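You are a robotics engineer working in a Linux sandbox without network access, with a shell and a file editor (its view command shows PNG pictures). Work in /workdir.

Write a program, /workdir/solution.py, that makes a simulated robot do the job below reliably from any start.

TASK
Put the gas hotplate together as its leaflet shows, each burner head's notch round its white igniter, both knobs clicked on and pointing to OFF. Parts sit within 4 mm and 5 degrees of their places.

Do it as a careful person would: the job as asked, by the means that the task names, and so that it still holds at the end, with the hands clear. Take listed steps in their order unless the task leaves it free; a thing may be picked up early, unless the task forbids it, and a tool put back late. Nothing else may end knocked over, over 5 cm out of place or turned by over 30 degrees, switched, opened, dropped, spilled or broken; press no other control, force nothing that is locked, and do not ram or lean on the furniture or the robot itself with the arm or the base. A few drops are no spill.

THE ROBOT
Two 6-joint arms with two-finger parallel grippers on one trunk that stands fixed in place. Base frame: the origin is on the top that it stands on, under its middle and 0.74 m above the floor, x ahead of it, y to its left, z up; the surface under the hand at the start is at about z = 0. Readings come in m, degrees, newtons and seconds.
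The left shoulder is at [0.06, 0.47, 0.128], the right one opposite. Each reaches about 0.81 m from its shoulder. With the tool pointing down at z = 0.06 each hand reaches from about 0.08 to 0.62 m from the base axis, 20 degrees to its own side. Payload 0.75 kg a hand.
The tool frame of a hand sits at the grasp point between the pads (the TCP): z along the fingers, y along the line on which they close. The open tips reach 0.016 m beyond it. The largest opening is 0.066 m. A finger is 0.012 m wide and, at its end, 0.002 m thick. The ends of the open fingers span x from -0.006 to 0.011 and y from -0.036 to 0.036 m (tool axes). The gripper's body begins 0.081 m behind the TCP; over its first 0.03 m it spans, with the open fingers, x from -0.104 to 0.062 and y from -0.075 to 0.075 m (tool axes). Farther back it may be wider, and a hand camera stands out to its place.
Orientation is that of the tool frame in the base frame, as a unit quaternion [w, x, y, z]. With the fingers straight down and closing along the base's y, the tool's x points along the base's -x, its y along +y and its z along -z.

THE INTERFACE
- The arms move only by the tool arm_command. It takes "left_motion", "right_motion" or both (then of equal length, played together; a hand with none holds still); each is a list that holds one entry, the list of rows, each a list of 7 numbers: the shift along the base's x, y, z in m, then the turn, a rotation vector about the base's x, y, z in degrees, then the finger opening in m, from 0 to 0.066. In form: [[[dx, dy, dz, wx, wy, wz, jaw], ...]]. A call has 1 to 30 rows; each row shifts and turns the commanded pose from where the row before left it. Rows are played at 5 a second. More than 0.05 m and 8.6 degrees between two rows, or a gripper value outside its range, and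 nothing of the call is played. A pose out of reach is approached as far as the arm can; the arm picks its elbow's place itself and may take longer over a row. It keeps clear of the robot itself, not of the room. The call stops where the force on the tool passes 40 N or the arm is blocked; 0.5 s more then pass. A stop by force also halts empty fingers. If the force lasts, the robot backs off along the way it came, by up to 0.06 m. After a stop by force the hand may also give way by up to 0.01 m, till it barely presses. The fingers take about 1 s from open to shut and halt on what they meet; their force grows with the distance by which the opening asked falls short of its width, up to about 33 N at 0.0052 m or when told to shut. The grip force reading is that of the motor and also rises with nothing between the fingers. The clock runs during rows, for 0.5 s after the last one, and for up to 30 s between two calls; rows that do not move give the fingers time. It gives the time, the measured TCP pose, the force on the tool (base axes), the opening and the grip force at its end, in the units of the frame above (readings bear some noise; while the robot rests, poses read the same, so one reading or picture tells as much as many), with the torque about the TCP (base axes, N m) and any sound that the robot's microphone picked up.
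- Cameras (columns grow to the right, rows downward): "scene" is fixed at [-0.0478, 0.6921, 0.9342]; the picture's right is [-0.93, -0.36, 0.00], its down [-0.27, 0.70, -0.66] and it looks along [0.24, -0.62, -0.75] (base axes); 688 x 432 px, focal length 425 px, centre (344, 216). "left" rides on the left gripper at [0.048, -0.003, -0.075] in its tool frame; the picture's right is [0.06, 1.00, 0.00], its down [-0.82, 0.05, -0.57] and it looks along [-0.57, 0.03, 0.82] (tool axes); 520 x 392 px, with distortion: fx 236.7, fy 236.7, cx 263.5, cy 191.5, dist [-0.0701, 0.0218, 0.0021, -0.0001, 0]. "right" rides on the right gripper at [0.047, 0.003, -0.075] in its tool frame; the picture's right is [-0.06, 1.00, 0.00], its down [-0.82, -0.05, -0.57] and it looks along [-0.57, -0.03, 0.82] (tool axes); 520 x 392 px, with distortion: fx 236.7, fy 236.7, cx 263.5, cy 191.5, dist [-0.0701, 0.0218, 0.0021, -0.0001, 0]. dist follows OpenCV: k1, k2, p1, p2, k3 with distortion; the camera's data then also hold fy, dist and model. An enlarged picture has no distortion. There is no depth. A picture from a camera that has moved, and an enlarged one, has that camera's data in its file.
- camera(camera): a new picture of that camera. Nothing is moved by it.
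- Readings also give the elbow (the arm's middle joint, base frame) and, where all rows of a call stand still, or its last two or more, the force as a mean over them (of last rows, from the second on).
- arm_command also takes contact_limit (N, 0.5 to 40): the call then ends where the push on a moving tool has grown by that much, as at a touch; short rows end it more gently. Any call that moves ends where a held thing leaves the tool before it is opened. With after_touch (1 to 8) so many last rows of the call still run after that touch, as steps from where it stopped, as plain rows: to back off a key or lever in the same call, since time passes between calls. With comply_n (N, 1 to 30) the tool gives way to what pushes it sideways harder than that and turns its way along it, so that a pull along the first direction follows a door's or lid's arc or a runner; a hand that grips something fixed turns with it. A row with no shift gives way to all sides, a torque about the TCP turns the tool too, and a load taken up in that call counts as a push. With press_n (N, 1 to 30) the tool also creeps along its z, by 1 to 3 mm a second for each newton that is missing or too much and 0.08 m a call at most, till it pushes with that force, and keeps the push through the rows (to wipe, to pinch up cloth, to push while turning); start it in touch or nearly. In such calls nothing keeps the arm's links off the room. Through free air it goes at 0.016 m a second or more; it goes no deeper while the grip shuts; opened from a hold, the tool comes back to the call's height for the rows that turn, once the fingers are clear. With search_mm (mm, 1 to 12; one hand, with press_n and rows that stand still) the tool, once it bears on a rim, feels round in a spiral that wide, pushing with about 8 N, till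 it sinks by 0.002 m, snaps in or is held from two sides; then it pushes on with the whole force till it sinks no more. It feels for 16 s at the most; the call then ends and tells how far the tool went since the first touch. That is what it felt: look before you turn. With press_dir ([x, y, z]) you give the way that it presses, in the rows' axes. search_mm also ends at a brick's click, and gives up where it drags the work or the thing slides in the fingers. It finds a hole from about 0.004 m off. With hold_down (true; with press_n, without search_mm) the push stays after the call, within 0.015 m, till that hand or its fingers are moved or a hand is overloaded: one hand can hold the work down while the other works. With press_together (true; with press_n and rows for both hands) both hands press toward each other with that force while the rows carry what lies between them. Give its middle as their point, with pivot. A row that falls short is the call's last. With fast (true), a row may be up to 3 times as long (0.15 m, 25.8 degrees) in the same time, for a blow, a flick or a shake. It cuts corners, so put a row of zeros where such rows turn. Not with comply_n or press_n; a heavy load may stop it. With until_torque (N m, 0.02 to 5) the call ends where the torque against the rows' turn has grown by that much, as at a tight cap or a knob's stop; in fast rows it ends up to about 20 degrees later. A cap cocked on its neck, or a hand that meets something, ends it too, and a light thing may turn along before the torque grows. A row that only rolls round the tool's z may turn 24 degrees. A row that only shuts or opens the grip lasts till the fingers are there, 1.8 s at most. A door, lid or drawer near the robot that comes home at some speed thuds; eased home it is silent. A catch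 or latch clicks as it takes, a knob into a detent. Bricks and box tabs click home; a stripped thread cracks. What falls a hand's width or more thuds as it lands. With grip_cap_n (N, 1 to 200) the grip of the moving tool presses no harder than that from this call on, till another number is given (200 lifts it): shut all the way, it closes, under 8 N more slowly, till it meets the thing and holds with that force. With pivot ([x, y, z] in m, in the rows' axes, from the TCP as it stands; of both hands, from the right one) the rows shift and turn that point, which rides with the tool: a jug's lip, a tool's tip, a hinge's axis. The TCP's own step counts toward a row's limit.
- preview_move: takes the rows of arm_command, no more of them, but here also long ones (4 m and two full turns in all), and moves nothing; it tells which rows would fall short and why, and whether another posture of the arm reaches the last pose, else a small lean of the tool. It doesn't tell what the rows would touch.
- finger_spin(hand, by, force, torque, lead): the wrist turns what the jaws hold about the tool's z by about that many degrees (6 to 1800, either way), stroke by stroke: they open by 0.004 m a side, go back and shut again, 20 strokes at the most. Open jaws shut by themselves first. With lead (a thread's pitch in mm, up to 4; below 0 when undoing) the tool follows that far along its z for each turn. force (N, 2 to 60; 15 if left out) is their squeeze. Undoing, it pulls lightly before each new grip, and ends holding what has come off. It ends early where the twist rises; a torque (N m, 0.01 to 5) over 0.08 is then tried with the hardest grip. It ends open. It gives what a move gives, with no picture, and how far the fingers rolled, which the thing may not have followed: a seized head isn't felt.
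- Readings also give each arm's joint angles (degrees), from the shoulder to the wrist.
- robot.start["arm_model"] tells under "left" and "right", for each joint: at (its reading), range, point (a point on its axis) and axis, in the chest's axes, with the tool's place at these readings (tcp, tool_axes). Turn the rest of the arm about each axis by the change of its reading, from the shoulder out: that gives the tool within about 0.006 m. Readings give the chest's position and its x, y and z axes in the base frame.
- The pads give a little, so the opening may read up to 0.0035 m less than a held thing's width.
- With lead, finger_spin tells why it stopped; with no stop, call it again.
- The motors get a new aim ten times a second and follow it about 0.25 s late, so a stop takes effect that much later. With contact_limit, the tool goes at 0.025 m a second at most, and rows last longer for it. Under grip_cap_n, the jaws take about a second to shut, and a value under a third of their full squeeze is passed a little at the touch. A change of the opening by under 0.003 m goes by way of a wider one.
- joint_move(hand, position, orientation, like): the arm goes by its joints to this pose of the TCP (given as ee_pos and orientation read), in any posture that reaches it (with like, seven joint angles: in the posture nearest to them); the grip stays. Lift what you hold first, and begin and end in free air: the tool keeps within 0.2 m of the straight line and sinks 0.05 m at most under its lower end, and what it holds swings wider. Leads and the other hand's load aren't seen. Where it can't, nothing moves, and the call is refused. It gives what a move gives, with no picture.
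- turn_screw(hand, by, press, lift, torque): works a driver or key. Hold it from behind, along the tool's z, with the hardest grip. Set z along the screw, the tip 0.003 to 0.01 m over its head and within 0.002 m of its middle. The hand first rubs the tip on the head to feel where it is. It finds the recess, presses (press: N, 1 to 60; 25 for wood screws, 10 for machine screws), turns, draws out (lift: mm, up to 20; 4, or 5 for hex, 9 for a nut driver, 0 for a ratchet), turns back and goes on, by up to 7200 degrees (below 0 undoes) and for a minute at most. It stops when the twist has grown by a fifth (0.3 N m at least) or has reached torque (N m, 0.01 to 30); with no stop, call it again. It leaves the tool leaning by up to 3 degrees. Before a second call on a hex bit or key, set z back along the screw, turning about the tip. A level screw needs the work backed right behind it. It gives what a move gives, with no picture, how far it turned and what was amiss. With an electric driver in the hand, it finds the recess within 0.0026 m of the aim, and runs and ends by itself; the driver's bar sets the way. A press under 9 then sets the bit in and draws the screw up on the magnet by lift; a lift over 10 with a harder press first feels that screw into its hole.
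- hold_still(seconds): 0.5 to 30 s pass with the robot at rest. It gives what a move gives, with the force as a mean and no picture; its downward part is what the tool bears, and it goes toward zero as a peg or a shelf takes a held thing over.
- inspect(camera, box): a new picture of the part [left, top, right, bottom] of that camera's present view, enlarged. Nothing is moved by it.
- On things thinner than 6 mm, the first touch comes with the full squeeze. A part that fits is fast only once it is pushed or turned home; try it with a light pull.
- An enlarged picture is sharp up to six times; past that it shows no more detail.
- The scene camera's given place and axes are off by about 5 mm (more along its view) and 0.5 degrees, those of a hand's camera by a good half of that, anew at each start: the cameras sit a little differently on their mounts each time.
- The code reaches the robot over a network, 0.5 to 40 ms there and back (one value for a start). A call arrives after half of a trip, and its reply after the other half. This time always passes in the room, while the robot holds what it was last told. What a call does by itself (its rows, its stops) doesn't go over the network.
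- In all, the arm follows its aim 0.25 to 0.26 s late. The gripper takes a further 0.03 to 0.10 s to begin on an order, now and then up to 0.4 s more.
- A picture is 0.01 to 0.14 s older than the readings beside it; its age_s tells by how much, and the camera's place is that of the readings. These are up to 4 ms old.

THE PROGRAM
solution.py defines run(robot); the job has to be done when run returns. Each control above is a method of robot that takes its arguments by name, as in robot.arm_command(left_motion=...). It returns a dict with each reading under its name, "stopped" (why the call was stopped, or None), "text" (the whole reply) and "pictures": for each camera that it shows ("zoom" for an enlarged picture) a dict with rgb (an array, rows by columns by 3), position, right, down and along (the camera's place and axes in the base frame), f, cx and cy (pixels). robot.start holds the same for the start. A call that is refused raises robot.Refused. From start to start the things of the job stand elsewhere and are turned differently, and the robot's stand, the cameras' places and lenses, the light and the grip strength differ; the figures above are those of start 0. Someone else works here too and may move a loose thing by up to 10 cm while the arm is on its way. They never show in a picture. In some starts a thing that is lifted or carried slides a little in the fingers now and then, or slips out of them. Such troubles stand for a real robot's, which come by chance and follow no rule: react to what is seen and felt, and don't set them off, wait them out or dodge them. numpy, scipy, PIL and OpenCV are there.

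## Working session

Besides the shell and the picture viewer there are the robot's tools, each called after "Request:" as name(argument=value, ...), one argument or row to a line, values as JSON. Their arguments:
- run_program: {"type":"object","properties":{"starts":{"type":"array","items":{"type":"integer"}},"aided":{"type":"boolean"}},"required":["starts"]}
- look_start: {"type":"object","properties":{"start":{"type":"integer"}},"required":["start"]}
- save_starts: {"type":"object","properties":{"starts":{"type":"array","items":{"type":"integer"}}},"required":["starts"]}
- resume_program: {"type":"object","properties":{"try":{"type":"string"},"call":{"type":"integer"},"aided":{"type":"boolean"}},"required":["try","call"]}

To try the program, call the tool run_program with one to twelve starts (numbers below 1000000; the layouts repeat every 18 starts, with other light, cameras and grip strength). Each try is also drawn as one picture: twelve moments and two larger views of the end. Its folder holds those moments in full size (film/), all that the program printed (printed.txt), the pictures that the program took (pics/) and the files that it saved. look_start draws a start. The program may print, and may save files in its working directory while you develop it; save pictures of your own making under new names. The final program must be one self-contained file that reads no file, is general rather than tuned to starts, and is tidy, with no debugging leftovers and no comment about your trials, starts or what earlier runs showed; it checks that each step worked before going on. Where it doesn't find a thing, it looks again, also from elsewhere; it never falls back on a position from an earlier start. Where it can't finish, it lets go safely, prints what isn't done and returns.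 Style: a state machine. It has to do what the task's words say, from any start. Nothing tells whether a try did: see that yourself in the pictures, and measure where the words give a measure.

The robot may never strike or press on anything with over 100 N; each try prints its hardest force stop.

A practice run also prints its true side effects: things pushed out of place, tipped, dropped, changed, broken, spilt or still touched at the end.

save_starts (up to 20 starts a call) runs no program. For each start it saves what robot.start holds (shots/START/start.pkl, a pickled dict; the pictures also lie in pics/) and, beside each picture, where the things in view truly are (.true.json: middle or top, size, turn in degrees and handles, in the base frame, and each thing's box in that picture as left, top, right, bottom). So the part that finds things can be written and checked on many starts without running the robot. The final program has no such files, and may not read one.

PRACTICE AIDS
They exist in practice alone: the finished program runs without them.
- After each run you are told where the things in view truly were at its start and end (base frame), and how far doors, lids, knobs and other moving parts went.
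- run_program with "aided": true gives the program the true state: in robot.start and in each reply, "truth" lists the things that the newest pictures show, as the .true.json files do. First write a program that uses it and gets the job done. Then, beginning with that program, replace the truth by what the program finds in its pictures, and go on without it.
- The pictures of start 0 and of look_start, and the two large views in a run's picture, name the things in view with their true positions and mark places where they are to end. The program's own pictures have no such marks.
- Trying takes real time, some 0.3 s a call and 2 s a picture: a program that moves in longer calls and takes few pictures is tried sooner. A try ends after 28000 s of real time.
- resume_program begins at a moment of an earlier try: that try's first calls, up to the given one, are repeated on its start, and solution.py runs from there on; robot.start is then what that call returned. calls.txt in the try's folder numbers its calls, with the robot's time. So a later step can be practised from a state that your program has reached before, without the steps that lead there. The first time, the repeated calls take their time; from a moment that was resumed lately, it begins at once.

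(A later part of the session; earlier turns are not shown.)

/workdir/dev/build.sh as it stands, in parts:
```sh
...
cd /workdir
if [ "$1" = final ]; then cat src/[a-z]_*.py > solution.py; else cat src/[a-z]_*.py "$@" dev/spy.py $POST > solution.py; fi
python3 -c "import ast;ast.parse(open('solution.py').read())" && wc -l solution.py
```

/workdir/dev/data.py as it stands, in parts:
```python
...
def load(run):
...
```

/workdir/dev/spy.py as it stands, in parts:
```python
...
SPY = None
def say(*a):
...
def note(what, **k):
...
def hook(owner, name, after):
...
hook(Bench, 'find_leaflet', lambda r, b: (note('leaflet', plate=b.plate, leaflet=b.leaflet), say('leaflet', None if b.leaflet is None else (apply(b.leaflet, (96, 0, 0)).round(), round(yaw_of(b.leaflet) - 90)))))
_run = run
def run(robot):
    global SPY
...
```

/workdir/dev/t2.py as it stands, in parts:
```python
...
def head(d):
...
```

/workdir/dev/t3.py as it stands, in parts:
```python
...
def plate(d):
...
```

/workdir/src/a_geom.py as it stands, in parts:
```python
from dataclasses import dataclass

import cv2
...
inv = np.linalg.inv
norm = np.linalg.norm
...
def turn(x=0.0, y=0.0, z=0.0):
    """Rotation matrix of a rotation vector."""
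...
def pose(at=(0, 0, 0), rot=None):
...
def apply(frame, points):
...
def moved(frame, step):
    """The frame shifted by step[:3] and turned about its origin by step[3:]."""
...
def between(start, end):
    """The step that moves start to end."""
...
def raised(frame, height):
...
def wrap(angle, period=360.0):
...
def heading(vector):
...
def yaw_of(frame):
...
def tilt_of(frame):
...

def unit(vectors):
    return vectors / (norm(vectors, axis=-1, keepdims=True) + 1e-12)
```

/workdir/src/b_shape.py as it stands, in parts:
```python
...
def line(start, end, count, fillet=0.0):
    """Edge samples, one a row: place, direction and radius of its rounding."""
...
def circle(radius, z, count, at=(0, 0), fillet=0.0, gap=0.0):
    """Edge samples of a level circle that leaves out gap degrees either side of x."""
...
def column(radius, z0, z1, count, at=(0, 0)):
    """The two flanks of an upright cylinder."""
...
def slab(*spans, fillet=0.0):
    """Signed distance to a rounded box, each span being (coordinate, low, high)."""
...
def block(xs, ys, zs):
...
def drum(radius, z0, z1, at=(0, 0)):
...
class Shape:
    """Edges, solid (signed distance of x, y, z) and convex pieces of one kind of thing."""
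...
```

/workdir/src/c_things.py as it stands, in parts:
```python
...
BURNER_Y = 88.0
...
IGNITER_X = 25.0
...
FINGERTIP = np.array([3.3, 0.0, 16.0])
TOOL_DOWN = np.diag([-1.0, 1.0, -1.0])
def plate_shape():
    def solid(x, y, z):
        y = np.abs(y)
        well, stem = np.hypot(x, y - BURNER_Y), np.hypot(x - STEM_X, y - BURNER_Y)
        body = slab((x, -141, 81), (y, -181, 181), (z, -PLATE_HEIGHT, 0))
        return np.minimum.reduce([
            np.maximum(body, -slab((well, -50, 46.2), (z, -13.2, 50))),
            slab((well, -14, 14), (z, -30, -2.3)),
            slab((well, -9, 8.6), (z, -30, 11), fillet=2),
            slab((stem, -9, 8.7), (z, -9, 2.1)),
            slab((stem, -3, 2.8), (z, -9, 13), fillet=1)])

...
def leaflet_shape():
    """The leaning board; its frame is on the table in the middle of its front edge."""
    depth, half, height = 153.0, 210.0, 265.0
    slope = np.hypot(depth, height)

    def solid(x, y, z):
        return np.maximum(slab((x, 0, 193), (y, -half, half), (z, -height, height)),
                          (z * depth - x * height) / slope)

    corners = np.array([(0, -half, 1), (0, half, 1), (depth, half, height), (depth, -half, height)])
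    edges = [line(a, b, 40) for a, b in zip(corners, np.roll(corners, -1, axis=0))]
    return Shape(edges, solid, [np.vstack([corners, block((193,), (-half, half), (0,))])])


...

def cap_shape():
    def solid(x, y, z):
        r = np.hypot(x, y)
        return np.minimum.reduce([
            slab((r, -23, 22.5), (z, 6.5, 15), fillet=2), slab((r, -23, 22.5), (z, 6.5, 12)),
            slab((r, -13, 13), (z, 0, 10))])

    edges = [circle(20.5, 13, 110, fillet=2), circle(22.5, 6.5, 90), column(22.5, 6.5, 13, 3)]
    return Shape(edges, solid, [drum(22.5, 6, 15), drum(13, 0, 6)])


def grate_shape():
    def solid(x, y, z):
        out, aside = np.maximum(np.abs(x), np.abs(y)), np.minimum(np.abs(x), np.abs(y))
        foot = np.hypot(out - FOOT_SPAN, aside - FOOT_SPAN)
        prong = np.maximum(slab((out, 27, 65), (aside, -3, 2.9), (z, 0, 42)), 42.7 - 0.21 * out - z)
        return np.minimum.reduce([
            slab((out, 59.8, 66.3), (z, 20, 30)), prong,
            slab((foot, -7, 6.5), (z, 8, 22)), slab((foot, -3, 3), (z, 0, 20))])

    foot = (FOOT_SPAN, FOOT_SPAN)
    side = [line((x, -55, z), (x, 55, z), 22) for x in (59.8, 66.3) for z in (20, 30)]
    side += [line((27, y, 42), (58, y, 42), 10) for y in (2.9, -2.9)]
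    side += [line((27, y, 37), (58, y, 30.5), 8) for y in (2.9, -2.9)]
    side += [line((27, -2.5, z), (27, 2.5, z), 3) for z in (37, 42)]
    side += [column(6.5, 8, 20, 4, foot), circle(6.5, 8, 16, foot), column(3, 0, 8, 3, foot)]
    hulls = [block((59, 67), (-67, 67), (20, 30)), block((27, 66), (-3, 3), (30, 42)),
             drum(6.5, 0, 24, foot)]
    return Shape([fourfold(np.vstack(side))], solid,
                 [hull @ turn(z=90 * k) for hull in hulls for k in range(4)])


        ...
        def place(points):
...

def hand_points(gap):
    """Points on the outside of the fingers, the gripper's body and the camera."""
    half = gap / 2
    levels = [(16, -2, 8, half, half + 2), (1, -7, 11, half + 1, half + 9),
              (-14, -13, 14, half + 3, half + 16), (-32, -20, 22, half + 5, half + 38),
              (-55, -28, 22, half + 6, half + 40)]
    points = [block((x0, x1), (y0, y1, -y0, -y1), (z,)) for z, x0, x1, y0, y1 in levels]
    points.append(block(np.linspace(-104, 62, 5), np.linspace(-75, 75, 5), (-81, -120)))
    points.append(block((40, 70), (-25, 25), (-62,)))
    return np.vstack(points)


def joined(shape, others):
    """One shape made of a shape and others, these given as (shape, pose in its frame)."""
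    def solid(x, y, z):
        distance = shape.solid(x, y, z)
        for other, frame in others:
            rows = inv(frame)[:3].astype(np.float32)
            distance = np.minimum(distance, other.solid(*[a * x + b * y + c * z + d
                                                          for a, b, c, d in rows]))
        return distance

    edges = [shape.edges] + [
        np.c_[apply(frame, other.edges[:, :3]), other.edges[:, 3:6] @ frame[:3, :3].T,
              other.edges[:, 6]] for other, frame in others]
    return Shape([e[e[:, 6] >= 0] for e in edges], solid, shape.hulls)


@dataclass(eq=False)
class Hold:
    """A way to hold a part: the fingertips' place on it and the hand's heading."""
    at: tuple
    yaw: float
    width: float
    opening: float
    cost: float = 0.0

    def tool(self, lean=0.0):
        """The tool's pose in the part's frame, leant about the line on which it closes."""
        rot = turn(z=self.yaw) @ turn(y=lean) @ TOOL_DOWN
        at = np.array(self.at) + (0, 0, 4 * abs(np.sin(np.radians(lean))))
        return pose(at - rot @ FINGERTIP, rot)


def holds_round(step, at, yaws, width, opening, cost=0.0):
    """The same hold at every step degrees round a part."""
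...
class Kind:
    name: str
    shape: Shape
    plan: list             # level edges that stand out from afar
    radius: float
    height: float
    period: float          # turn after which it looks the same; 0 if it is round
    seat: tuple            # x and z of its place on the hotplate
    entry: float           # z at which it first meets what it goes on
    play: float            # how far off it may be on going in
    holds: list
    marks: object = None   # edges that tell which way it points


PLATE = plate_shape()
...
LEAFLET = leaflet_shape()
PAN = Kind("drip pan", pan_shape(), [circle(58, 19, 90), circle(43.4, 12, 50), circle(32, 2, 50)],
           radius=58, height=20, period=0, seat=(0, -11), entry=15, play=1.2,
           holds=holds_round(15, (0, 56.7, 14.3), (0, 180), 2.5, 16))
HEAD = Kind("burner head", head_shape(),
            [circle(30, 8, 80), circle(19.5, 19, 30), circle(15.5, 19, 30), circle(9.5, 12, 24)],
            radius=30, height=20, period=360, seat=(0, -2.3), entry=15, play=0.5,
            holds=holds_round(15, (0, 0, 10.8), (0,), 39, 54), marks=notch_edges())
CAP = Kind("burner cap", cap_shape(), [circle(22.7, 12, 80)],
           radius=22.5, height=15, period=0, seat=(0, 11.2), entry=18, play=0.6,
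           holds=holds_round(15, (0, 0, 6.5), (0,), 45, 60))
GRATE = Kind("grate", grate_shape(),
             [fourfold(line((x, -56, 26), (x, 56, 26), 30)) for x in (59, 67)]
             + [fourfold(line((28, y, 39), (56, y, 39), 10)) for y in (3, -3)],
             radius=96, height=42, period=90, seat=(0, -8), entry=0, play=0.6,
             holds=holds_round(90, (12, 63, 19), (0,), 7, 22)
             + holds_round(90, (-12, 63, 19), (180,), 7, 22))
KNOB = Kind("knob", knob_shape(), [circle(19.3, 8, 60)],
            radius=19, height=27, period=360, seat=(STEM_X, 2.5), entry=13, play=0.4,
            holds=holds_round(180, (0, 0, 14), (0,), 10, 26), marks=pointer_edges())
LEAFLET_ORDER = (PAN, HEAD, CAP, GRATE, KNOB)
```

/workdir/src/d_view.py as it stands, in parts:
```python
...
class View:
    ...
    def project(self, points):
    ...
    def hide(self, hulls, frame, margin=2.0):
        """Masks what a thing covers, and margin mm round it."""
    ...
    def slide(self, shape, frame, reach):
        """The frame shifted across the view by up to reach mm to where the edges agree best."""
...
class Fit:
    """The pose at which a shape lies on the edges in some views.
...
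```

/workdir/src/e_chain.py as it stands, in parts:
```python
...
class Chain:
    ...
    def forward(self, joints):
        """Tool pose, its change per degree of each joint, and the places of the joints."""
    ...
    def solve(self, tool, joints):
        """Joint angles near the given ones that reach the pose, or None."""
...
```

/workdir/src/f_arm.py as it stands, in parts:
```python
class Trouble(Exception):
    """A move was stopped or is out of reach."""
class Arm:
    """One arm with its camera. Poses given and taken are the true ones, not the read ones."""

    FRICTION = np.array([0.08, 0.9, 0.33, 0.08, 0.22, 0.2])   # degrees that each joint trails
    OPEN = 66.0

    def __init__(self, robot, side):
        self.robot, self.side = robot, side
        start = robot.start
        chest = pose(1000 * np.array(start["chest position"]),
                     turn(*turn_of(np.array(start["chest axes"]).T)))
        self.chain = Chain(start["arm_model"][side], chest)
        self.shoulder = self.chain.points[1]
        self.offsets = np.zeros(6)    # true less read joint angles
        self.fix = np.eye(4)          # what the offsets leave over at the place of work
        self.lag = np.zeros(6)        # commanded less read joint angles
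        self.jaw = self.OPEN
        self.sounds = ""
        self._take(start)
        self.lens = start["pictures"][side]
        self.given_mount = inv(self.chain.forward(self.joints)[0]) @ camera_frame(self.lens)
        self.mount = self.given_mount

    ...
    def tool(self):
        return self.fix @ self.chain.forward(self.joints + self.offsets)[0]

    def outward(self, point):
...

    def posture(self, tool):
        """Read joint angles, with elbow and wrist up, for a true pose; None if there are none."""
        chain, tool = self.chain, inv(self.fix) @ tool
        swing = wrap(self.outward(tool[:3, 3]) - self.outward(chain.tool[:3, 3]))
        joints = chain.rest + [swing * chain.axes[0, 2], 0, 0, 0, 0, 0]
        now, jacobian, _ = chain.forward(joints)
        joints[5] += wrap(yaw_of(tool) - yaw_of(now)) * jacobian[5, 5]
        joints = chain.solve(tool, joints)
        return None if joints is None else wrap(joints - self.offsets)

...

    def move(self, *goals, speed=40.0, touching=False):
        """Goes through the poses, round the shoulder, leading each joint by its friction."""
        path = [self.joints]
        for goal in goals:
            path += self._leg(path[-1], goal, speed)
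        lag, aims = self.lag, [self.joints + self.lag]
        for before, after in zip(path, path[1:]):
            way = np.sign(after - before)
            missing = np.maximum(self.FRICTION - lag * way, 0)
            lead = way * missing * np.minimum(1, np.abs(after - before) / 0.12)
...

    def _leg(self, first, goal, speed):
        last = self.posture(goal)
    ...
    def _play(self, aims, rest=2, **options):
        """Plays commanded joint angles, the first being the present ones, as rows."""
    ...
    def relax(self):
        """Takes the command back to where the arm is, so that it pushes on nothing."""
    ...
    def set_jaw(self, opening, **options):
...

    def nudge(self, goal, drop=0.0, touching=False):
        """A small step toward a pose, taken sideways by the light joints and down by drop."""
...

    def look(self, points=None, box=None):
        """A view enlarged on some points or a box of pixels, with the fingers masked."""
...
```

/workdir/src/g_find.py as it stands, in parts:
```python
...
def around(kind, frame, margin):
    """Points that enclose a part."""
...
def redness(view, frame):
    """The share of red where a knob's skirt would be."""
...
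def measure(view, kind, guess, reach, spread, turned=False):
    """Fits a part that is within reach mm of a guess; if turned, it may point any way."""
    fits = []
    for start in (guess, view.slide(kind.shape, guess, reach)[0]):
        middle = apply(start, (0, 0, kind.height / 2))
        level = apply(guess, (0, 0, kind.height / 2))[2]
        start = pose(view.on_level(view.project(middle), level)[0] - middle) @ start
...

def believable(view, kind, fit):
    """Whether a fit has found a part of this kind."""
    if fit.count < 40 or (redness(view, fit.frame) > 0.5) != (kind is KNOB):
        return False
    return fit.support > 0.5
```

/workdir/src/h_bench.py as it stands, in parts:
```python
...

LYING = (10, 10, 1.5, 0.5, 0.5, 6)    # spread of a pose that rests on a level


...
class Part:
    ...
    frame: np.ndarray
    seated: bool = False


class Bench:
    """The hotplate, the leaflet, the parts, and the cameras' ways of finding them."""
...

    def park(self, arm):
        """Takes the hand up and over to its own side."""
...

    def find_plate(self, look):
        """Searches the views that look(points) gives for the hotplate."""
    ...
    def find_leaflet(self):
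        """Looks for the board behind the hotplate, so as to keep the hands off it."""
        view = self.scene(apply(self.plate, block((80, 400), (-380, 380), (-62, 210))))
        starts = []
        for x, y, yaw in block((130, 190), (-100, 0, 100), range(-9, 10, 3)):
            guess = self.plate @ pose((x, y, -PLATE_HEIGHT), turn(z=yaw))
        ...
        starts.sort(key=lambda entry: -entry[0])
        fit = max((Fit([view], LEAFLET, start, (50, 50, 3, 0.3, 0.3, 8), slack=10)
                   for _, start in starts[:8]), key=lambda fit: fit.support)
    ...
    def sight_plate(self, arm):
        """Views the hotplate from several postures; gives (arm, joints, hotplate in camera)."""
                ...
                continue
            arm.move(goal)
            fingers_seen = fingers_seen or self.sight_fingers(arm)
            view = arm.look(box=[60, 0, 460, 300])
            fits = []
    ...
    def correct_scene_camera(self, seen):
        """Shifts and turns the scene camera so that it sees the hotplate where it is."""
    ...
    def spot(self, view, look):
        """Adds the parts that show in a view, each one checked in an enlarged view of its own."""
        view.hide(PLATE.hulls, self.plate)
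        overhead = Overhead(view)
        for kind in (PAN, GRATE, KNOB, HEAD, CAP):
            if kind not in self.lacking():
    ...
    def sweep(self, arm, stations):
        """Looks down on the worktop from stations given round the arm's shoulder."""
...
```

```bash
cd /workdir && python3 - <<'EOF'
import re
def sub(path, old, new, count=1):
    s=open(path).read(); assert old in s,(path,old); open(path,'w').write(s.replace(old,new,count))
open('dev/ed.py','w').write('''def sub(path, old, new):
    path='/workdir/'+path; s=open(path).read(); assert s.count(old)==1,(path,s.count(old),old); open(path,'w').write(s.replace(old,new))
def span(path, first, until, new):
    """replace from `first` up to (not including) `until` (None: the end)"""
    path='/workdir/'+path; s=open(path).read(); assert s.count(first)==1,(path,s.count(first),first); i=s.index(first); j=len(s) if until is None else s.index(until,i+1); open(path,'w').write(s[:i]+new+s[j:])
''')
EOF
cd dev && python3 - <<'EOF'
from ed import *
sub('src/a_geom.py','from dataclasses import dataclass\n','''"""Puts the gas hotplate together: drip pans, burner heads, caps, grates, knobs.

Things are found by fitting edge models to the cameras' pictures. The arms are
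calibrated on the hotplate; each part is then measured in the hand, lined up by
sight and lowered by feel. A part that lies on the wrong side is passed on by
way of the worktop between the arms. The state machine is at the end.
"""
from dataclasses import dataclass
from enum import Enum, auto
''')
sub('src/a_geom.py','''def unit(''','''def levelled(frame):
    return pose(frame[:3, 3], turn(z=yaw_of(frame)))


def unit(''')
T='src/c_things.py'
sub(T,'''            slab((stem, -9, 8.7), (z, -9, 2.1)),''','''            slab((np.hypot(x - IGNITER_X, y - BURNER_Y), -2, 2), (z, -30, 14)),
            slab((stem, -9, 8.7), (z, -9, 2.1)),''')
sub(T,'153.0, 210.0, 265.0','149.5, 210.0, 265.0')
sub(T,'(0, -half, 1), (0, half, 1)','(0, -half, 3), (0, half, 3)')
span(T,'def cap_shape','def grate_shape','''def cap_shape():
    def solid(x, y, z):
        r = np.hypot(x, y)
        return np.minimum.reduce([
            slab((r, -23, 22.5), (z, 5, 13.5), fillet=1.2), slab((r, -23, 22.5), (z, 5, 10)),
            slab((r, -14, 14), (z, 0, 15))])

    edges = [circle(21.3, 12.3, 110, fillet=1.2), circle(22.5, 5, 90), column(22.5, 5, 12, 3)]
    return Shape(edges, solid, [drum(22.5, 5, 14), drum(14, 0, 15)])


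''')
span(T,'def hand_points','def joined','''def hand_points(gap):
    """Points on the outside of the fingers, the gripper's body and the camera."""
    sections = np.array([(-55, -28, 22, 6, 40), (-32, -20, 22, 5, 38), (-14, -13, 14, 3, 16),
                         (1, -7, 11, 1, 9), (16, -2, 8, 0, 2)])
    points = []
    for z in (16, 11, 6, 0, -7, -14, -23, -32, -43, -55):
        x0, x1, y0, y1 = (np.interp(z, sections[:, 0], values) for values in sections.T[1:])
        across = gap / 2 + np.array([y0, (y0 + y1) / 2, y1])
        points.append(block((x0, (x0 + x1) / 2, x1), np.r_[across, -across], (z,)))
    points.append(block(np.linspace(-104, 62, 6), np.linspace(-75, 75, 6), (-81, -120)))
    points.append(block((40, 70), (-25, 0, 25), (-62,)))
    return np.vstack(points)


def stand_solid(x, y, z):
    """The robot's own trunk and the feet of its arms, in the base frame."""
    trunk, foot = np.hypot(x, y), np.hypot(x - 50, np.abs(y) - 470)
    return np.minimum.reduce([
        slab((trunk, -50, 50), (z, -50, 60)), slab((trunk, -30, 30), (z, -50, 130)),
        slab((foot, -105, 105), (z, -50, 10)), slab((foot, -70, 70), (z, -50, 170))])


''')
span(T,'@dataclass(eq=False)\nclass Hold','@dataclass(eq=False)\nclass Kind','''@dataclass(eq=False)
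class Hold:
    """A way to hold a part: the fingertips' place on it and the hand's heading."""
    at: tuple
    yaw: float
    width: float
    opening: float

    def tool(self, angle, lean):
        """The tool in the part's frame, taken round the part and leant about its closing line."""
        rot = turn(z=self.yaw) @ turn(y=lean) @ TOOL_DOWN
        at = np.array(self.at) + (0, 0, 4 * abs(np.sin(np.radians(lean))))
        return pose(rot=turn(z=angle)) @ pose(at - rot @ FINGERTIP, rot)


''')
sub(T,'''    holds: list
''','''    holds: list
    step: int              # the holds repeat at every so many degrees round it
''')
sub(T,'holds=holds_round(15, (0, 56.7, 14.3), (0, 180), 2.5, 16))','holds=[Hold((0, 56.7, 14.3), yaw, 2.5, 16) for yaw in (0, 180)], step=15)')
sub(T,'holds=holds_round(15, (0, 0, 10.8), (0,), 39, 54), marks','holds=[Hold((0, 0, 10.8), 180, 39, 54)], step=15, marks')
sub(T,'seat=(0, 11.2), entry=18','seat=(0, 12.7), entry=18')
sub(T,'holds=holds_round(15, (0, 0, 6.5), (0,), 45, 60))','holds=[Hold((0, 0, 4), 0, 45, 60)], step=15)')
sub(T,'''holds=holds_round(90, (12, 63, 19), (0,), 7, 22)
             + holds_round(90, (-12, 63, 19), (180,), 7, 22))''','''holds=[Hold((14, 63, 19.5), 180, 6.5, 22), Hold((-14, 63, 19.5), 0, 6.5, 22)], step=90)''')
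sub(T,'holds=holds_round(180, (0, 0, 14), (0,), 10, 26), marks','holds=[Hold((0, 0, 14), 0, 10, 26)], step=180, marks')

A='src/f_arm.py'
sub(A,'''    OPEN = 66.0
''','''    HEAVY = np.array([False, True, True, False, False, False])
    OPEN = 66.0
''')
sub(A,'''        self.jaw = self.OPEN
''','''        self.grip = None              # pose of what is held, in the tool's frame
        self.jaw = self.OPEN
''')
span(A,'    def move(self','    def _leg','''    def route(self, goals, speed=40.0):
        """Joint angles on the way through the poses, going round the shoulder."""
        path = [self.joints]
        for goal in goals:
            path += self._leg(path[-1], goal, speed)
        return path

    def move(self, *goals, speed=40.0, touching=False):
        """Goes through the poses, leading each joint by its friction."""
        path = self.route(goals, speed)
        lag, aims = self.lag, [self.joints + self.lag]
        for before, after in zip(path, path[1:]):
            way = np.sign(after - before)
            missing = np.maximum(self.FRICTION - lag * way, 0)
            lead = way * missing * np.minimum(1, np.abs(after - before) / 0.12)
            lag = lag + lead
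            if len(aims) == 1 and np.abs(lead).max() > 0.5:
                aims.append(before + lag)
            aims.append(after + lag)
        self._play(aims)
        if not touching:
            swung = np.abs(self.joints - path[0]) > np.where(self.HEAVY, 10, 0.4)
            limit = np.where(self.HEAVY, 3.5, self.FRICTION)
            self.lag = np.where(swung, np.clip(lag, -self.FRICTION, self.FRICTION),
                                np.clip(self.lag, -limit, limit))

''')
span(A,'    def nudge(self','    def look(self','''    def _tip(self):
        """The point that counts, in the tool's frame: the held part's foot, else the fingertips."""
        return pose(FINGERTIP if self.grip is None else self.grip[:3, 3])

    def miss(self, goal):
        """The step from the tip to where it is when the tool is at a pose."""
        return between(self.tool @ self._tip(), goal @ self._tip())

    def nudge(self, goal, drop=0.0):
        """A small step toward a pose, taken sideways by the light joints and down by drop."""
        tool = self.tool
        jacobian = self.chain.forward(self.joints + self.offsets)[1]
        rows = jacobian.copy()
        rows[:3] += np.cross(np.radians(jacobian[3:].T), tool[:3, :3] @ self._tip()[:3, 3]).T
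        weights = np.array([1, 1, 0.05, 0.5, 0.5, 1])
        rows *= weights[:, None]
        effort = np.diag(np.where(self.HEAVY, 30, 0.2))
        sideways = np.linalg.solve(rows.T @ rows + effort ** 2,
                                   rows.T @ (weights * self.miss(goal) * [1, 1, 0, 1, 1, 1]))
        self.move(raised(moved(tool, 0.8 * jacobian @ sideways), -drop))

    def settle(self, goal, within):
        """Nudges the tool till it is over or under the pose."""
        for _ in range(10):
            miss = self.miss(goal)
            if norm(miss[:2]) < within and abs(miss[5]) < 0.6 * within:
                return
            self.nudge(goal)

    def approach(self, goal, within):
        """Comes down to a pose through free air, by ever shorter steps."""
        for _ in range(12):
            above = -self.miss(goal)[2]
            if above > 9:
                self.move(raised(goal, 0.3 * above + 2))
            elif above > 0.7:
                self.nudge(goal, min(above, 0.6 * above + 0.6))
        self.settle(goal, within)

    def lower(self, goal, push, steer_to):
        """Feels its way down toward a pose till something bears push newtons; tells if it did.

        The tool is steered while it is over steer_to mm above the pose, and is then left to
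        whatever guides it.
        """
        free = self.force[2]
        for _ in range(60):
            above, borne = -self.miss(goal)[2], self.force[2] - free
            if borne > push or above < 0.3:
                break
            drop = min(above, 1.8)
            if above > steer_to and borne < 2:
                self.nudge(goal, drop)
            else:
                self.move(raised(self.tool, -drop), touching=True)
            if above + self.miss(goal)[2] > 0.75 * drop and abs(self.force[2] - free) < 2:
                free += 0.5 * (self.force[2] - free)
        return self.force[2] - free > push

    def rise(self, height):
        """Goes straight up, at first by short steps that take up the friction without straying."""
        start = self.tool
        for _ in range(25):
            done = self.tool[2, 3] - start[2, 3]
            if done > height - 1.5:
                return
            self.move(raised(start, min(1.7 * max(done, 0) + 3, height)), touching=True)
        raise Trouble("the hand does not come up")

''')

G='src/g_find.py'
sub(G,'''    fits = []
    for start in (guess''','''    fits = []
    if not kind.period:
        spread = (*spread[:5], 0.01)
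    for start in (guess''')
span(G,'def believable',None,'''def believable(view, kind, fit):
    """Whether a fit has found a part of this kind, seen well enough to be sure."""
    eye = view.frame[:3, 3] - fit.frame[:3, 3]
    in_view = view.free(view.project(around(kind, fit.frame, 0))).mean()
    if fit.count < 60 or in_view < 0.6 or unit(eye)[2] < 0.55:
        return False
    return fit.support > 0.62 and (redness(view, fit.frame) > 0.5) == (kind is KNOB)


''')

B='src/h_bench.py'
sub(B,'''LYING = (10, 10, 1.5, 0.5, 0.5, 6)    # spread of a pose that rests on a level
''','''LYING = (10, 10, 2, 0.3, 0.3, 6)    # spread of a pose that rests on a level
LOOSE = (4, 4, 4, 4, 4, 4)          # spread of a pose that may be askew
''')
sub(B,'''    seated: bool = False
''','''    burner: int = 0    # 1 or -1 once it sits on the left or the right burner
''')
sub(B,'''        starts = []
        for x, y, yaw''','''        view.hide(PLATE.hulls, self.plate)
        starts = []
        for x, y, yaw''')
sub(B,'(50, 50, 3, 0.3, 0.3, 8)','(50, 50, 0.3, 0.03, 0.03, 8)')
span(B,'    def park(self','    def find_plate','''    def clearance(self, points, but=None):
        """How far the points stay from everything but the worktop and one part."""
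        things = [(part.kind.shape, part.frame) for part in self.parts if part is not but]
        things += [(PLATE, self.plate), (LEAFLET, self.leaflet)]
        distances = [shape.solid(*apply(inv(frame), points).T).min()
                     for shape, frame in things if frame is not None]
        return min(stand_solid(*points.T).min(), *distances, 1000)

    def travel(self, arm, goal, load=None):
        """Takes the hand over a pose by the lowest way that keeps it and its load clear."""
        points = hand_points(arm.gap)
        if load:
            points = np.vstack([points, apply(arm.grip, load.kind.shape.edges[::3, :3]),
                                apply(arm.grip, np.vstack(load.kind.shape.hulls)[::3])])
        start, ways = arm.tool, []
        for level in (45, 70, 95, 110, 125, 160, 200):
            ends = [raised(end, max(level - apply(end, points)[:, 2].min(), 0))
                    for end in (start, goal)]
            for radius in (None, 480, 400, 300):
                way = ends[:1] + [arm.drawn_in(end, radius) for end in ends if radius] + ends[1:]
                if min(map(arm.room, way)) < 2:
                    continue
                path = arm.route(way, 25)[len(arm.route(way[:1], 25)) - 1:]
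                swept = np.vstack([apply(arm.tool_at(joints), points) for joints in path])
                ways.append((self.clearance(swept, load), way))
                if ways[-1][0] > 18:
                    break
            if ways and ways[-1][0] > 18:
                break
        if not ways or max(clear for clear, _ in ways) < 3:
            raise Trouble("no clear way for the hand")
        best = max(clear for clear, _ in ways)
        way = next(way for clear, way in ways if clear > min(best - 2, 18))
        for _ in range(4):
            if way[0][2, 3] - arm.tool[2, 3] > 5:
                arm.move(way[0])
        arm.move(*way[1:])

    def park(self, arm):
        """Takes the hand up and over to its own side."""
        arm.fix = np.eye(4)
        rest = pose((arm.shoulder[0] + 230, arm.shoulder[1], 230), TOOL_DOWN)
        if norm(between(arm.tool, rest)) > 30:
            self.travel(arm, rest)

''')
sub(B,'''                arm.move(goal)
                self.spot(arm.look(), arm.look)
''','''                self.travel(arm, goal)
                self.spot(arm.look(), arm.look)

    def seated(self, kind, burner):
        return next((p for p in self.parts if p.kind is kind and p.burner == burner), None)

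    def seat(self, kind, burner):
        """The pose in which a part belongs; a cap goes by its head."""
        seat = self.plate @ pose((kind.seat[0], burner * BURNER_Y, kind.seat[1]))
        if kind is CAP and self.seated(HEAD, burner):
            seat[:2, 3] = apply(self.seated(HEAD, burner).frame, (0, 0, HEAD.height))[:2]
        return seat

    def take_bearings(self, arm, view, but=None):
        """Corrects the arm and its view by where the hotplate shows; tells whether it does."""
        shape = joined(PLATE, [(part.kind.shape, inv(self.plate) @ part.frame)
                               for part in self.parts if part.burner and part is not but])
        starts = (self.plate, view.slide(shape, self.plate, 12)[0])
        fit = max((Fit([view], shape, self.plate, (5, 5, 5, 0.3, 0.3, 1), start=start)
                   for start in starts), key=lambda fit: fit.support)
        if fit.support < 0.5 or fit.count < 60:
            return False
        change = self.plate @ inv(fit.frame)
        arm.fix, view.frame = change @ arm.fix, change @ view.frame
        return True
''')
sub(A,'''        return self.fix @ self.chain.forward(self.joints + self.offsets)[0]
''','''        return self.tool_at(self.joints)

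    def tool_at(self, joints):
        return self.fix @ self.chain.forward(joints + self.offsets)[0]
''')
sub(A,'''    def posture(self''','''    def drawn_in(self, tool, radius):
        """The pose brought to within a radius of the shoulder."""
        out = (tool[:3, 3] - self.shoulder) * (1, 1, 0)
        return pose(unit(out) * min(radius - norm(out), 0)) @ tool

    def posture(self''')
EOF
cat > ../src/i_plan.py <<'EOF'
# --------------------------------------------------------------------------
# Choosing who takes which part where, and by which hold
# --------------------------------------------------------------------------

@dataclass(eq=False)
class Errand:
    part: Part
    arm: Arm
    hold: Hold
    tool: np.ndarray      # the tool's pose in the part's frame
    target: np.ndarray    # the part's pose at the end
    burner: int           # 0 if the part is only put down for the next hand
    cost: float


def awkwardness(bench, arm, part, hold, tool):
    """How cramped the arm and the open hand are at a pose; infinite if it is impossible."""
    if norm(tool[:2, 3] - arm.shoulder[:2]) > 760:
        return np.inf
    room = arm.room(tool)
    if room < 5 or arm.room(raised(tool, 70)) < 4:
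        return np.inf
    clear = bench.clearance(apply(tool, hand_points(hold.opening)), part)
    if clear < 1:
        return np.inf
    return 10 / min(room, 25) + 10 / (min(clear, 25) + 2) + abs(arm.posture(tool)[5]) / 600


def plan_errand(bench, arm, part, target, burner, leans):
    """The easiest way for an arm to take a part to a pose, or None."""
    kind, errands = part.kind, []
    angles = np.arange(0, 360, kind.step)
    period = kind.period if burner or kind is GRATE else 0
    for lean in leans:
        for hold in kind.holds:
            taking, leaving = (
                np.array([awkwardness(bench, arm, part, hold, frame @ hold.tool(angle, lean))
                          for angle in angles]) for frame in (part.frame, target))
            if kind is HEAD and burner:    # the camera has to see the notch
                leaving += np.where(np.abs(wrap(angles)) > 50, np.inf, np.abs(wrap(angles)) / 200)
            costs = taking[:, None] + leaving + abs(lean) / 20
            if period:
                costs[(angles[:, None] - angles) % period > 0] = np.inf
            first, last = np.unravel_index(costs.argmin(), costs.shape)
            errands.append(Errand(part, arm, hold, hold.tool(angles[first], lean),
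                                  target @ pose(rot=turn(z=angles[last] - angles[first])),
                                  burner, costs.min()))
    return easiest(errands)


def easiest(errands):
    return min((errand for errand in errands if errand and np.isfinite(errand.cost)),
               key=lambda errand: errand.cost, default=None)


def plan_seating(bench, part, burners):
    return easiest(plan_errand(bench, arm, part, bench.seat(part.kind, burner), burner, (0,))
                   for burner in burners for arm in bench.arms)


def free_spots(bench, part):
    """Places on the worktop between the arms, the roomiest first."""
    outline = np.vstack([part.kind.shape.edges[::3, :3], [(0, 0, 5)]])
    outline = np.vstack([outline * (scale, scale, 0.5) for scale in (1.05, 0.6)])
    spots = [pose(at, bench.plate[:3, :3])
             for at in block(range(70, 400, 12), range(-180, 181, 20), (0,))]
    rated = []
    for spot in spots:
        stretch = max(norm(spot[:2, 3] - arm.shoulder[:2]) for arm in bench.arms)
        stretch -= norm(part.kind.holds[0].at[:2])
        if stretch < 575:
            clear = bench.clearance(apply(spot, outline), part)
            if clear > 8:
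                rated.append((min(clear, 45) - max(stretch - 520, 0) / 6, spot))
    return [spot for _, spot in sorted(rated, key=lambda entry: -entry[0])]


def plan_passing(bench, part, burners):
    """An errand that puts a part where an arm can take it to one of the burners."""
    arm = min(bench.arms, key=lambda arm: norm(part.frame[:2, 3] - arm.shoulder[:2]))
    lying = part.frame
    for leans in ((0,), (10, -10, 20, -20), (30, -30, 40, -40)):
        errands = []
        for spot in free_spots(bench, part)[:12:3]:
            errand = plan_errand(bench, arm, part, spot, 0, leans)
            if errand:
                part.frame = errand.target
                onward = plan_seating(bench, part, burners)
                part.frame = lying
                errand.cost += onward.cost if onward else np.inf
                errands.append(errand)
        if easiest(errands):
            return easiest(errands)
    return None


EOF
cat > ../src/j_states.py <<'EOF'
# --------------------------------------------------------------------------
# The state machine
# --------------------------------------------------------------------------

STATIONS = [(0, 170, 240, 5), (0, 310, 240, 5), (8, 420, 240, 12), (35, 300, 240, 5),
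            (60, 180, 240, 8), (85, 230, 240, 12), (-25, 220, 240, 5), (30, 430, 240, 5),
            (-10, 480, 220, 10), (75, 380, 240, 5), (50, 440, 240, 5), (15, 520, 200, 10)]


class State(Enum):
    LOCATE = auto()
    CALIBRATE = auto()
    SURVEY = auto()
    CHOOSE = auto()
    APPROACH = auto()
    GRASP = auto()
    CARRY = auto()
    PUT_DOWN = auto()
    ALIGN = auto()
    INSERT = auto()
    CLICK = auto()
    RELEASE = auto()
    VERIFY = auto()
    RECOVER = auto()
    FINISH = auto()
    DONE = auto()


class Assembly:
    """Each state is the method of its name, which returns the next state."""

    def __init__(self, robot):
        self.robot = robot
        self.bench = Bench(robot)
        self.errand = None
        self.attempts = 0

    def run(self):
        state = State.LOCATE
        while state is not State.DONE:
            try:
                state = getattr(self, state.name.lower())()
            except (Trouble, self.robot.Refused) as trouble:
                print(f"{state.name}: {trouble}")
                state = State.DONE if state is State.FINISH else State.RECOVER

    def locate(self):
        for arm in self.bench.arms:
            self.bench.park(arm)
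        self.plate_seen = self.bench.find_plate(self.bench.scene)
        self.bench.find_leaflet()
        return State.CALIBRATE

    def calibrate(self):
        bench = self.bench
        bench.calibrate(sum((bench.sight_plate(arm) for arm in bench.arms), []))
        bench.correct_scene_camera(self.plate_seen)
        bench.find_leaflet()
        return State.SURVEY

    def survey(self):
        for stations in (STATIONS[:6], STATIONS[6:]):
            for arm in self.bench.arms:
                self.bench.sweep(arm, stations)
                self.bench.park(arm)
        return State.CHOOSE

    def choose(self):
        """Picks the next errand of the leaflet's first unfinished step."""
        bench = self.bench
        self.attempts += 1
        for kind in LEAFLET_ORDER:
            burners = [burner for burner in (1, -1) if not bench.seated(kind, burner)]
            if burners:
                loose = [part for part in bench.parts if part.kind is kind and not part.burner]
                self.errand = (easiest(plan_seating(bench, part, burners) for part in loose)
                               or easiest(plan_passing(bench, part, burners) for part in loose))
                return State.APPROACH if self.errand and self.attempts < 22 else State.FINISH
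        return State.FINISH

    def approach(self):
        """Comes down over the part, measuring it anew at each height."""
        bench, errand = self.bench, self.errand
        arm, part, kind = errand.arm, errand.part, errand.part.kind
        for other in bench.arms:
            if other is not arm:
                bench.park(other)
        arm.fix = np.eye(4)
        arm.jaw = arm.OPEN
        top = kind.height - errand.hold.at[2]
        bench.travel(arm, raised(part.frame @ errand.tool, 70))
        for height, reach in ((70, 20), (top + 22, 5), (top + 5, 3)):
            if height < top + 10:
                arm.set_jaw(errand.hold.opening)
            arm.approach(raised(part.frame @ errand.tool, height), within=height / 15)
            view = arm.look(around(kind, part.frame, reach + 5))
            fit = measure(view, kind, part.frame, reach, LYING, turned=reach > 10)
            if fit.support < 0.55:
                bench.parts.remove(part)
                return State.SURVEY
            part.frame = levelled(fit.frame)
        return State.GRASP

    def grasp(self):
        errand = self.errand
        arm, part = errand.arm, errand.part
        goal = part.frame @ errand.tool
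        arm.settle(goal, 0.6)
        arm.lower(goal, push=4, steer_to=0)
        arm.relax()
        arm.set_jaw(errand.hold.width + 4)
        arm.set_jaw(0)
        arm.grip = inv(arm.tool) @ part.frame
        arm.rise(25)
        self.look_at_load()
        return State.CARRY

    def look_at_load(self):
        """Measures how the part sits in the hand."""
        arm, part = self.errand.arm, self.errand.part
        view = arm.look(around(part.kind, arm.tool @ arm.grip, 8))
        fit = measure(view, part.kind, arm.tool @ arm.grip, 8, LOOSE)
        if fit.support < 0.5:
            raise Trouble(f"the {part.kind.name} is not in the hand")
        arm.grip = inv(arm.tool) @ fit.frame

    def carry(self):
        errand = self.errand
        self.bench.travel(errand.arm, errand.target @ inv(errand.arm.grip), errand.part)
        self.misses = 0
        return State.ALIGN if errand.burner else State.PUT_DOWN

    def put_down(self):
        arm, target = self.errand.arm, self.errand.target
        self.look_at_load()
        goal = target @ inv(arm.grip)
        arm.approach(raised(goal, 12), within=1.5)
        arm.lower(raised(goal, -12), push=4, steer_to=18)
        return State.RELEASE

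    def align(self):
        """Lines the part up just over its place."""
        errand = self.errand
        arm, kind = errand.arm, errand.part.kind
        depth = kind.entry - kind.seat[1]
        for height in (None, depth + 14, depth + 4):
            if height:
                arm.approach(raised(errand.target @ inv(arm.grip), height), within=1)
            self.look_at_load()
            view = arm.look(box=[60, 0, 460, 300])
            view.hide(kind.shape.hulls, arm.tool @ arm.grip)
            if not self.bench.take_bearings(arm, view):
                raise Trouble("the hotplate is not where it was")
        arm.settle(errand.target @ inv(arm.grip), kind.play / 2)
        return State.INSERT

    def insert(self):
        errand = self.errand
        arm, kind = errand.arm, errand.part.kind
        depth = kind.entry - kind.seat[1]
        goal = errand.target @ inv(arm.grip)
        arm.lower(raised(goal, -4), push=6, steer_to=depth + 3)
        if kind is KNOB:
            return State.CLICK
        if -arm.miss(goal)[2] > 2.5 and self.misses < 2:
            self.misses += 1
            arm.relax()
            arm.rise(depth + 20 + arm.miss(goal)[2])
            return State.ALIGN
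        return State.RELEASE

    def click(self):
        errand = self.errand
        arm = errand.arm
        goal = errand.target @ inv(arm.grip)
        arm.lower(raised(goal, -6), push=18, steer_to=100)
        return State.RELEASE

    def release(self):
        errand = self.errand
        arm, part = errand.arm, errand.part
        arm.relax()
        part.frame = levelled(arm.tool @ arm.grip)
        arm.set_jaw(errand.hold.width + 5)
        arm.set_jaw(errand.hold.opening)
        arm.grip = None
        arm.rise(30)
        return State.VERIFY

    def verify(self):
        errand = self.errand
        arm, part, kind = errand.arm, errand.part, errand.part.kind
        arm.jaw = arm.OPEN
        arm.move(raised(arm.tool, 25))
        if errand.burner:
            view = arm.look(box=[60, 0, 460, 300])
            view.hide(kind.shape.hulls, part.frame, margin=4)
            self.bench.take_bearings(arm, view)
        fit = measure(arm.look(around(kind, part.frame, 12)), kind, part.frame, 10, LOOSE)
        part.frame = fit.frame
        if errand.burner:
            off = between(errand.target, fit.frame)
            if norm(off[:3]) < 4 and norm(off[3:5]) < 4:
                part.burner = errand.burner
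        else:
            part.frame = levelled(fit.frame)
        return State.CHOOSE

    def recover(self):
        return State.FINISH

    def finish(self):
        for arm in self.bench.arms:
            self.bench.park(arm)
        return State.DONE


def run(robot):
    Assembly(robot).run()
EOF
python3 - <<'EOF'
from ed import *
sub('dev/spy.py','_run = run\n','''def _wrap_state(name):
    f = getattr(Assembly, name)
    def g(self):
        e = self.errand
        say(name.upper(), *((e.part.kind.name, e.arm.side, 'burner', e.burner, 'from', e.part.frame[:3, 3].round(), 'to', e.target[:3, 3].round(), f'cost {e.cost:.2f} lean {180 - tilt_of(e.tool):.0f} yaws {yaw_of(e.part.frame @ e.tool):.0f} {yaw_of(e.target @ e.tool):.0f}') if name == 'approach' else ()))
        note('state', name=name, kind=e and e.part.kind.name)
        r = f(self)
        if name == 'verify': say('  off target', between(e.target, e.part.frame).round(1), 'seated', e.part.burner)
        if name in ('align', 'insert', 'click', 'put_down') and e.arm.grip is not None: say('  miss', e.arm.miss(e.target @ inv(e.arm.grip)), 'gap', e.arm.gap)
        return r
    setattr(Assembly, name, g)
for _s in State:
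    if _s is not State.DONE: _wrap_state(_s.name.lower())
hook(Assembly, 'look_at_load', lambda r, a: say('    grip vs plan', between(inv(a.errand.tool), a.errand.arm.grip).round(1), 'gap', a.errand.arm.gap))
_tb = Bench.take_bearings
def _take_bearings(b, arm, view, *a, **k):
    t = arm.tool; f0 = view.frame; r = _tb(b, arm, view, *a, **k)
    note('bearings', view=view.n, before=f0, frame=view.frame, plate=b.plate, parts=[(p.kind.name, p.frame) for p in b.parts if p.burner], hidden=np.packbits(view.hidden), ok=r)
    say('  bearings', r, between(t, arm.tool)); return r
Bench.take_bearings = _take_bearings
def _trace(name):
    f = getattr(Arm, name)
    def g(arm, *a, **k):
        n = len(SPY.notes); t = arm.tool; f0 = arm.force[2]
        try: return f(arm, *a, **k)
        finally:
            M = [m for m in SPY.notes[n:] if m['what'] == 'move']
            z0 = a[0][2, 3] if name == 'lower' else t[2, 3]
            if M: say(' ', name, f'{t[2, 3] - z0:.1f}/{f0:.0f}', ' '.join(f"{m['at'][2] - z0:.1f}/{m['force'][2]:.0f}" for m in M), 'stray', max(norm(m['at'][:2] - t[:2, 3]) for m in M))
    setattr(Arm, name, g)
_trace('lower'); _trace('rise')
_run = run
''')
EOF
cd .. && dev/build.sh
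```

```text
1646 solution.py
```

```bash
cd /workdir/dev && cat > plan_test.py <<'EOF'
from core import *
import sys,time
KIND={'drip pan':PAN,'burner head':HEAD,'burner cap':CAP,'small grate':GRATE,'red knob':KNOB}
def things(s):
    T={}
    for c in('scene','left','right'):
        for t in json.load(open(f'../shots/{s}/pics/000_{c}.true.json'))['things']: T[(t['name'],*t['centre'])]=t
    return list(T.values())
def setup(s):
    class R: start=pickle.load(open(f'../shots/{s}/start.pkl','rb'))
    A=Assembly(R); b=A.bench
    for t in things(s):
        F=pose((t['centre'][0]*1000,t['centre'][1]*1000,0),turn(z=t['yaw']+90))
        if 'gas' in t['name']: b.plate=F@pose((21.5,0,62))
        elif 'leaf' in t['name']: b.leaflet=F@pose((-96.5,0,0))
        else: b.parts.append(Part(KIND[t['name']],F))
    return A,b
def move(arm,*g,**k): arm.joints=arm.route(g)[-1]; arm.last=g
Arm.move=move
if __name__=='__main__':
  for s in map(int,sys.argv[1:]):
    A,b=setup(s); t=time.time(); out=[]
    try:
      for a in b.arms: b.park(a)
      while A.choose() is State.APPROACH:
        e=A.errand; a=e.arm
        for o in b.arms:
            if o is not a: b.park(o)
        a.gap=66; b.travel(a,raised(e.part.frame@e.tool,70)); a.move(raised(e.part.frame@e.tool,25)); a.grip=inv(e.tool); a.gap=e.hold.width
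        b.travel(a,e.target@e.tool,e.part); z=(a.tool@a.grip)[2,3]; n=len(a.last); a.grip=None; a.gap=66; a.move(raised(e.target@e.tool,55))
        e.part.frame=e.target; e.part.burner=e.burner
        out.append(f"{e.part.kind.name.split()[-1][0]}{a.side[0].upper()}{e.burner or tuple(map(int,e.target[:2,3]))} c{e.cost:.1f} z{z:.0f}{'v'*(n>1)}"+(f' lean{180-tilt_of(e.tool):.0f}' if tilt_of(e.tool)<179 else ''))
    except Trouble as x: out.append('TROUBLE '+str(x))
    print(s,len(b.parts),sum(bool(p.burner) for p in b.parts),f'{time.time()-t:.0f}s',' | '.join(out))
EOF
export OMP_NUM_THREADS=1; (python3 plan_test.py 0 1 2 3 4 5 6 7 8 > /tmp/a.txt 2>&1 & python3 plan_test.py 9 10 11 12 13 14 15 16 17 > /tmp/b.txt 2>&1; wait); cat /tmp/a.txt /tmp/b.txt
```

```text
0 10 1 4s pL1 c3.1 z95 | TROUBLE no clear way for the hand
1 10 10 22s pL1 c3.1 z95 | pL(130, 80) c4.8 z45 | pR-1 c3.2 z95 | hL1 c2.4 z95 | hL(142, -20) c4.8 z110 | hR-1 c2.3 z95 | cR-1 c2.0 z110 | cL1 c2.1 z110 | gR-1 c3.5 z95 | gR(118, 160) c6.6 z125 lean20 | gL1 c3.4 z95 | kR-1 c2.2 z95v | kR(130, 40) c4.0 z45v | kL1 c2.2 z95
2 10 7 19s pL1 c3.1 z95 | pL(118, -100) c4.9 z45 | pR-1 c3.1 z95 | hL1 c2.5 z95 | hL(142, 40) c5.7 z110 | hR-1 c2.4 z95 | cR-1 c2.0 z110 | cL1 c2.2 z110 | gR-1 c3.5 z95 | TROUBLE no clear way for the hand
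3 10 10 19s pL1 c3.2 z95 | pL(118, -100) c4.9 z95 | pR-1 c3.1 z95 | hL1 c2.7 z95 | hL(142, 40) c5.2 z45v | hR-1 c2.8 z95 | cR-1 c2.3 z110v | cL1 c2.6 z110 | gR-1 c3.5 z110 | gR1 c3.8 z125 | kR-1 c2.1 z95v | kR1 c2.4 z95v
4 10 10 18s pL1 c3.2 z95 | pL(118, -100) c5.1 z95 | pR-1 c3.1 z95 | hL1 c2.5 z95 | hL(142, 40) c4.1 z45v | hR-1 c2.4 z95 | cR-1 c2.0 z110 | cL1 c2.6 z110 | gR-1 c3.5 z95 | gR1 c3.7 z125 | kR-1 c2.1 z95v | kR1 c2.5 z95v
5 9 0 0s TROUBLE no clear way for the hand
6 10 10 22s pL1 c3.1 z95 | pL(118, -100) c5.0 z125v | pR-1 c3.1 z95 | hL1 c2.2 z95 | hL(142, -20) c4.2 z45v | hR-1 c2.5 z95 | cR-1 c2.0 z110 | cL1 c2.2 z110 | gR-1 c3.5 z110 | gR(118, 160) c6.6 z125 lean20 | gL1 c3.4 z95 | kR-1 c2.2 z95v | kR(130, 40) c4.3 z95v | kL1 c2.3 z95
7 10 7 14s pL1 c3.1 z95 | pL-1 c3.4 z95v | hL1 c2.4 z95 | hL(106, -80) c4.8 z95v | hR-1 c2.8 z95 | cL1 c2.0 z110 | cR-1 c2.1 z110 | gR-1 c3.4 z110 | TROUBLE no clear way for the hand
Traceback (most recent call last):
  File "/workdir/dev/plan_test.py", line 22, in <module>
    A,b=setup(s); t=time.time(); out=[]
        ~~~~~^^^
  File "/workdir/dev/plan_test.py", line 16, in setup
    else: b.parts.append(Part(KIND[t['name']],F))
                              ~~~~^^^^^^^^^^^
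KeyError: 'coffee filter ring'
9 10 10 19s pL1 c3.2 z95 | pL(118, -100) c4.9 z95 | pR-1 c3.1 z95 | hL1 c2.6 z95 | hL(130, -60) c4.1 z45v | hR-1 c2.4 z95 | cR-1 c2.1 z110 | cL1 c2.7 z110 | gR-1 c3.5 z95 | gR1 c3.8 z125v | kR-1 c2.2 z95v | kR1 c4.8 z95v
10 10 10 25s pL1 c3.1 z95 | pL(130, 80) c4.8 z95 | pR-1 c3.2 z95 | hL1 c2.4 z95 | hL(142, -20) c5.0 z70v lean10 | hR-1 c2.3 z95 | cR-1 c2.0 z110 | cL1 c2.1 z110 | gR-1 c3.5 z95 | gR(106, 160) c6.7 z125 lean20 | gL1 c3.5 z95 | kR-1 c2.1 z95v | kR(130, 40) c5.0 z70v | kL1 c2.3 z95
11 10 10 22s pL1 c3.1 z95 | pL(130, -80) c4.9 z70 | pR-1 c3.3 z95 | hL1 c2.3 z95 | hL(142, 40) c4.7 z95v | hR-1 c2.5 z95 | cL1 c2.0 z110 | cR-1 c2.2 z110 | gR-1 c3.5 z110 | gR(118, 160) c6.6 z125 lean20 | gL1 c3.5 z95 | kR-1 c2.1 z95v | kR(130, 40) c4.1 z45v | kL1 c2.3 z95
12 9 3 9s pL1 c3.1 z95 | pL(118, -100) c4.9 z95 | pR-1 c3.1 z95 | hL1 c2.3 z95
13 10 10 22s pL1 c3.1 z95 | pL(118, -100) c5.2 z110v | pR-1 c3.1 z95 | hL1 c2.3 z95 | hL(142, 40) c4.0 z45v | hR-1 c2.4 z95 | cL1 c2.1 z110 | cR-1 c2.9 z110v | gR-1 c3.5 z110 | gR(106, 160) c6.8 z125 lean20 | gL1 c3.5 z95 | kR-1 c2.2 z95v | kR(130, 40) c4.1 z95v | kL1 c2.3 z95
14 10 7 13s pL1 c3.1 z95 | pL-1 c3.4 z95 | hL1 c2.2 z95 | hL(106, 80) c4.6 z95v | hR-1 c2.9 z95 | cL1 c2.0 z110 | cR-1 c2.1 z110v | gR-1 c3.5 z110 | TROUBLE no clear way for the hand
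15 10 10 21s pL1 c3.1 z95 | pL(118, -100) c4.9 z95 | pR-1 c3.1 z95 | hL1 c2.3 z95 | hL(142, 40) c4.4 z95 | hR-1 c2.7 z95 | cL1 c2.1 z110 | cR-1 c2.1 z110 | gR-1 c3.5 z95 | gR(118, 160) c6.6 z125v lean20 | gL1 c3.4 z95 | kR-1 c2.1 z95v | kR(130, 40) c4.0 z45v | kL1 c2.3 z95
Traceback (most recent call last):
  File "/workdir/dev/plan_test.py", line 22, in <module>
    A,b=setup(s); t=time.time(); out=[]
        ~~~~~^^^
  File "/workdir/dev/plan_test.py", line 16, in setup
    else: b.parts.append(Part(KIND[t['name']],F))
                              ~~~~^^^^^^^^^^^
KeyError: 'coffee filter ring'
```

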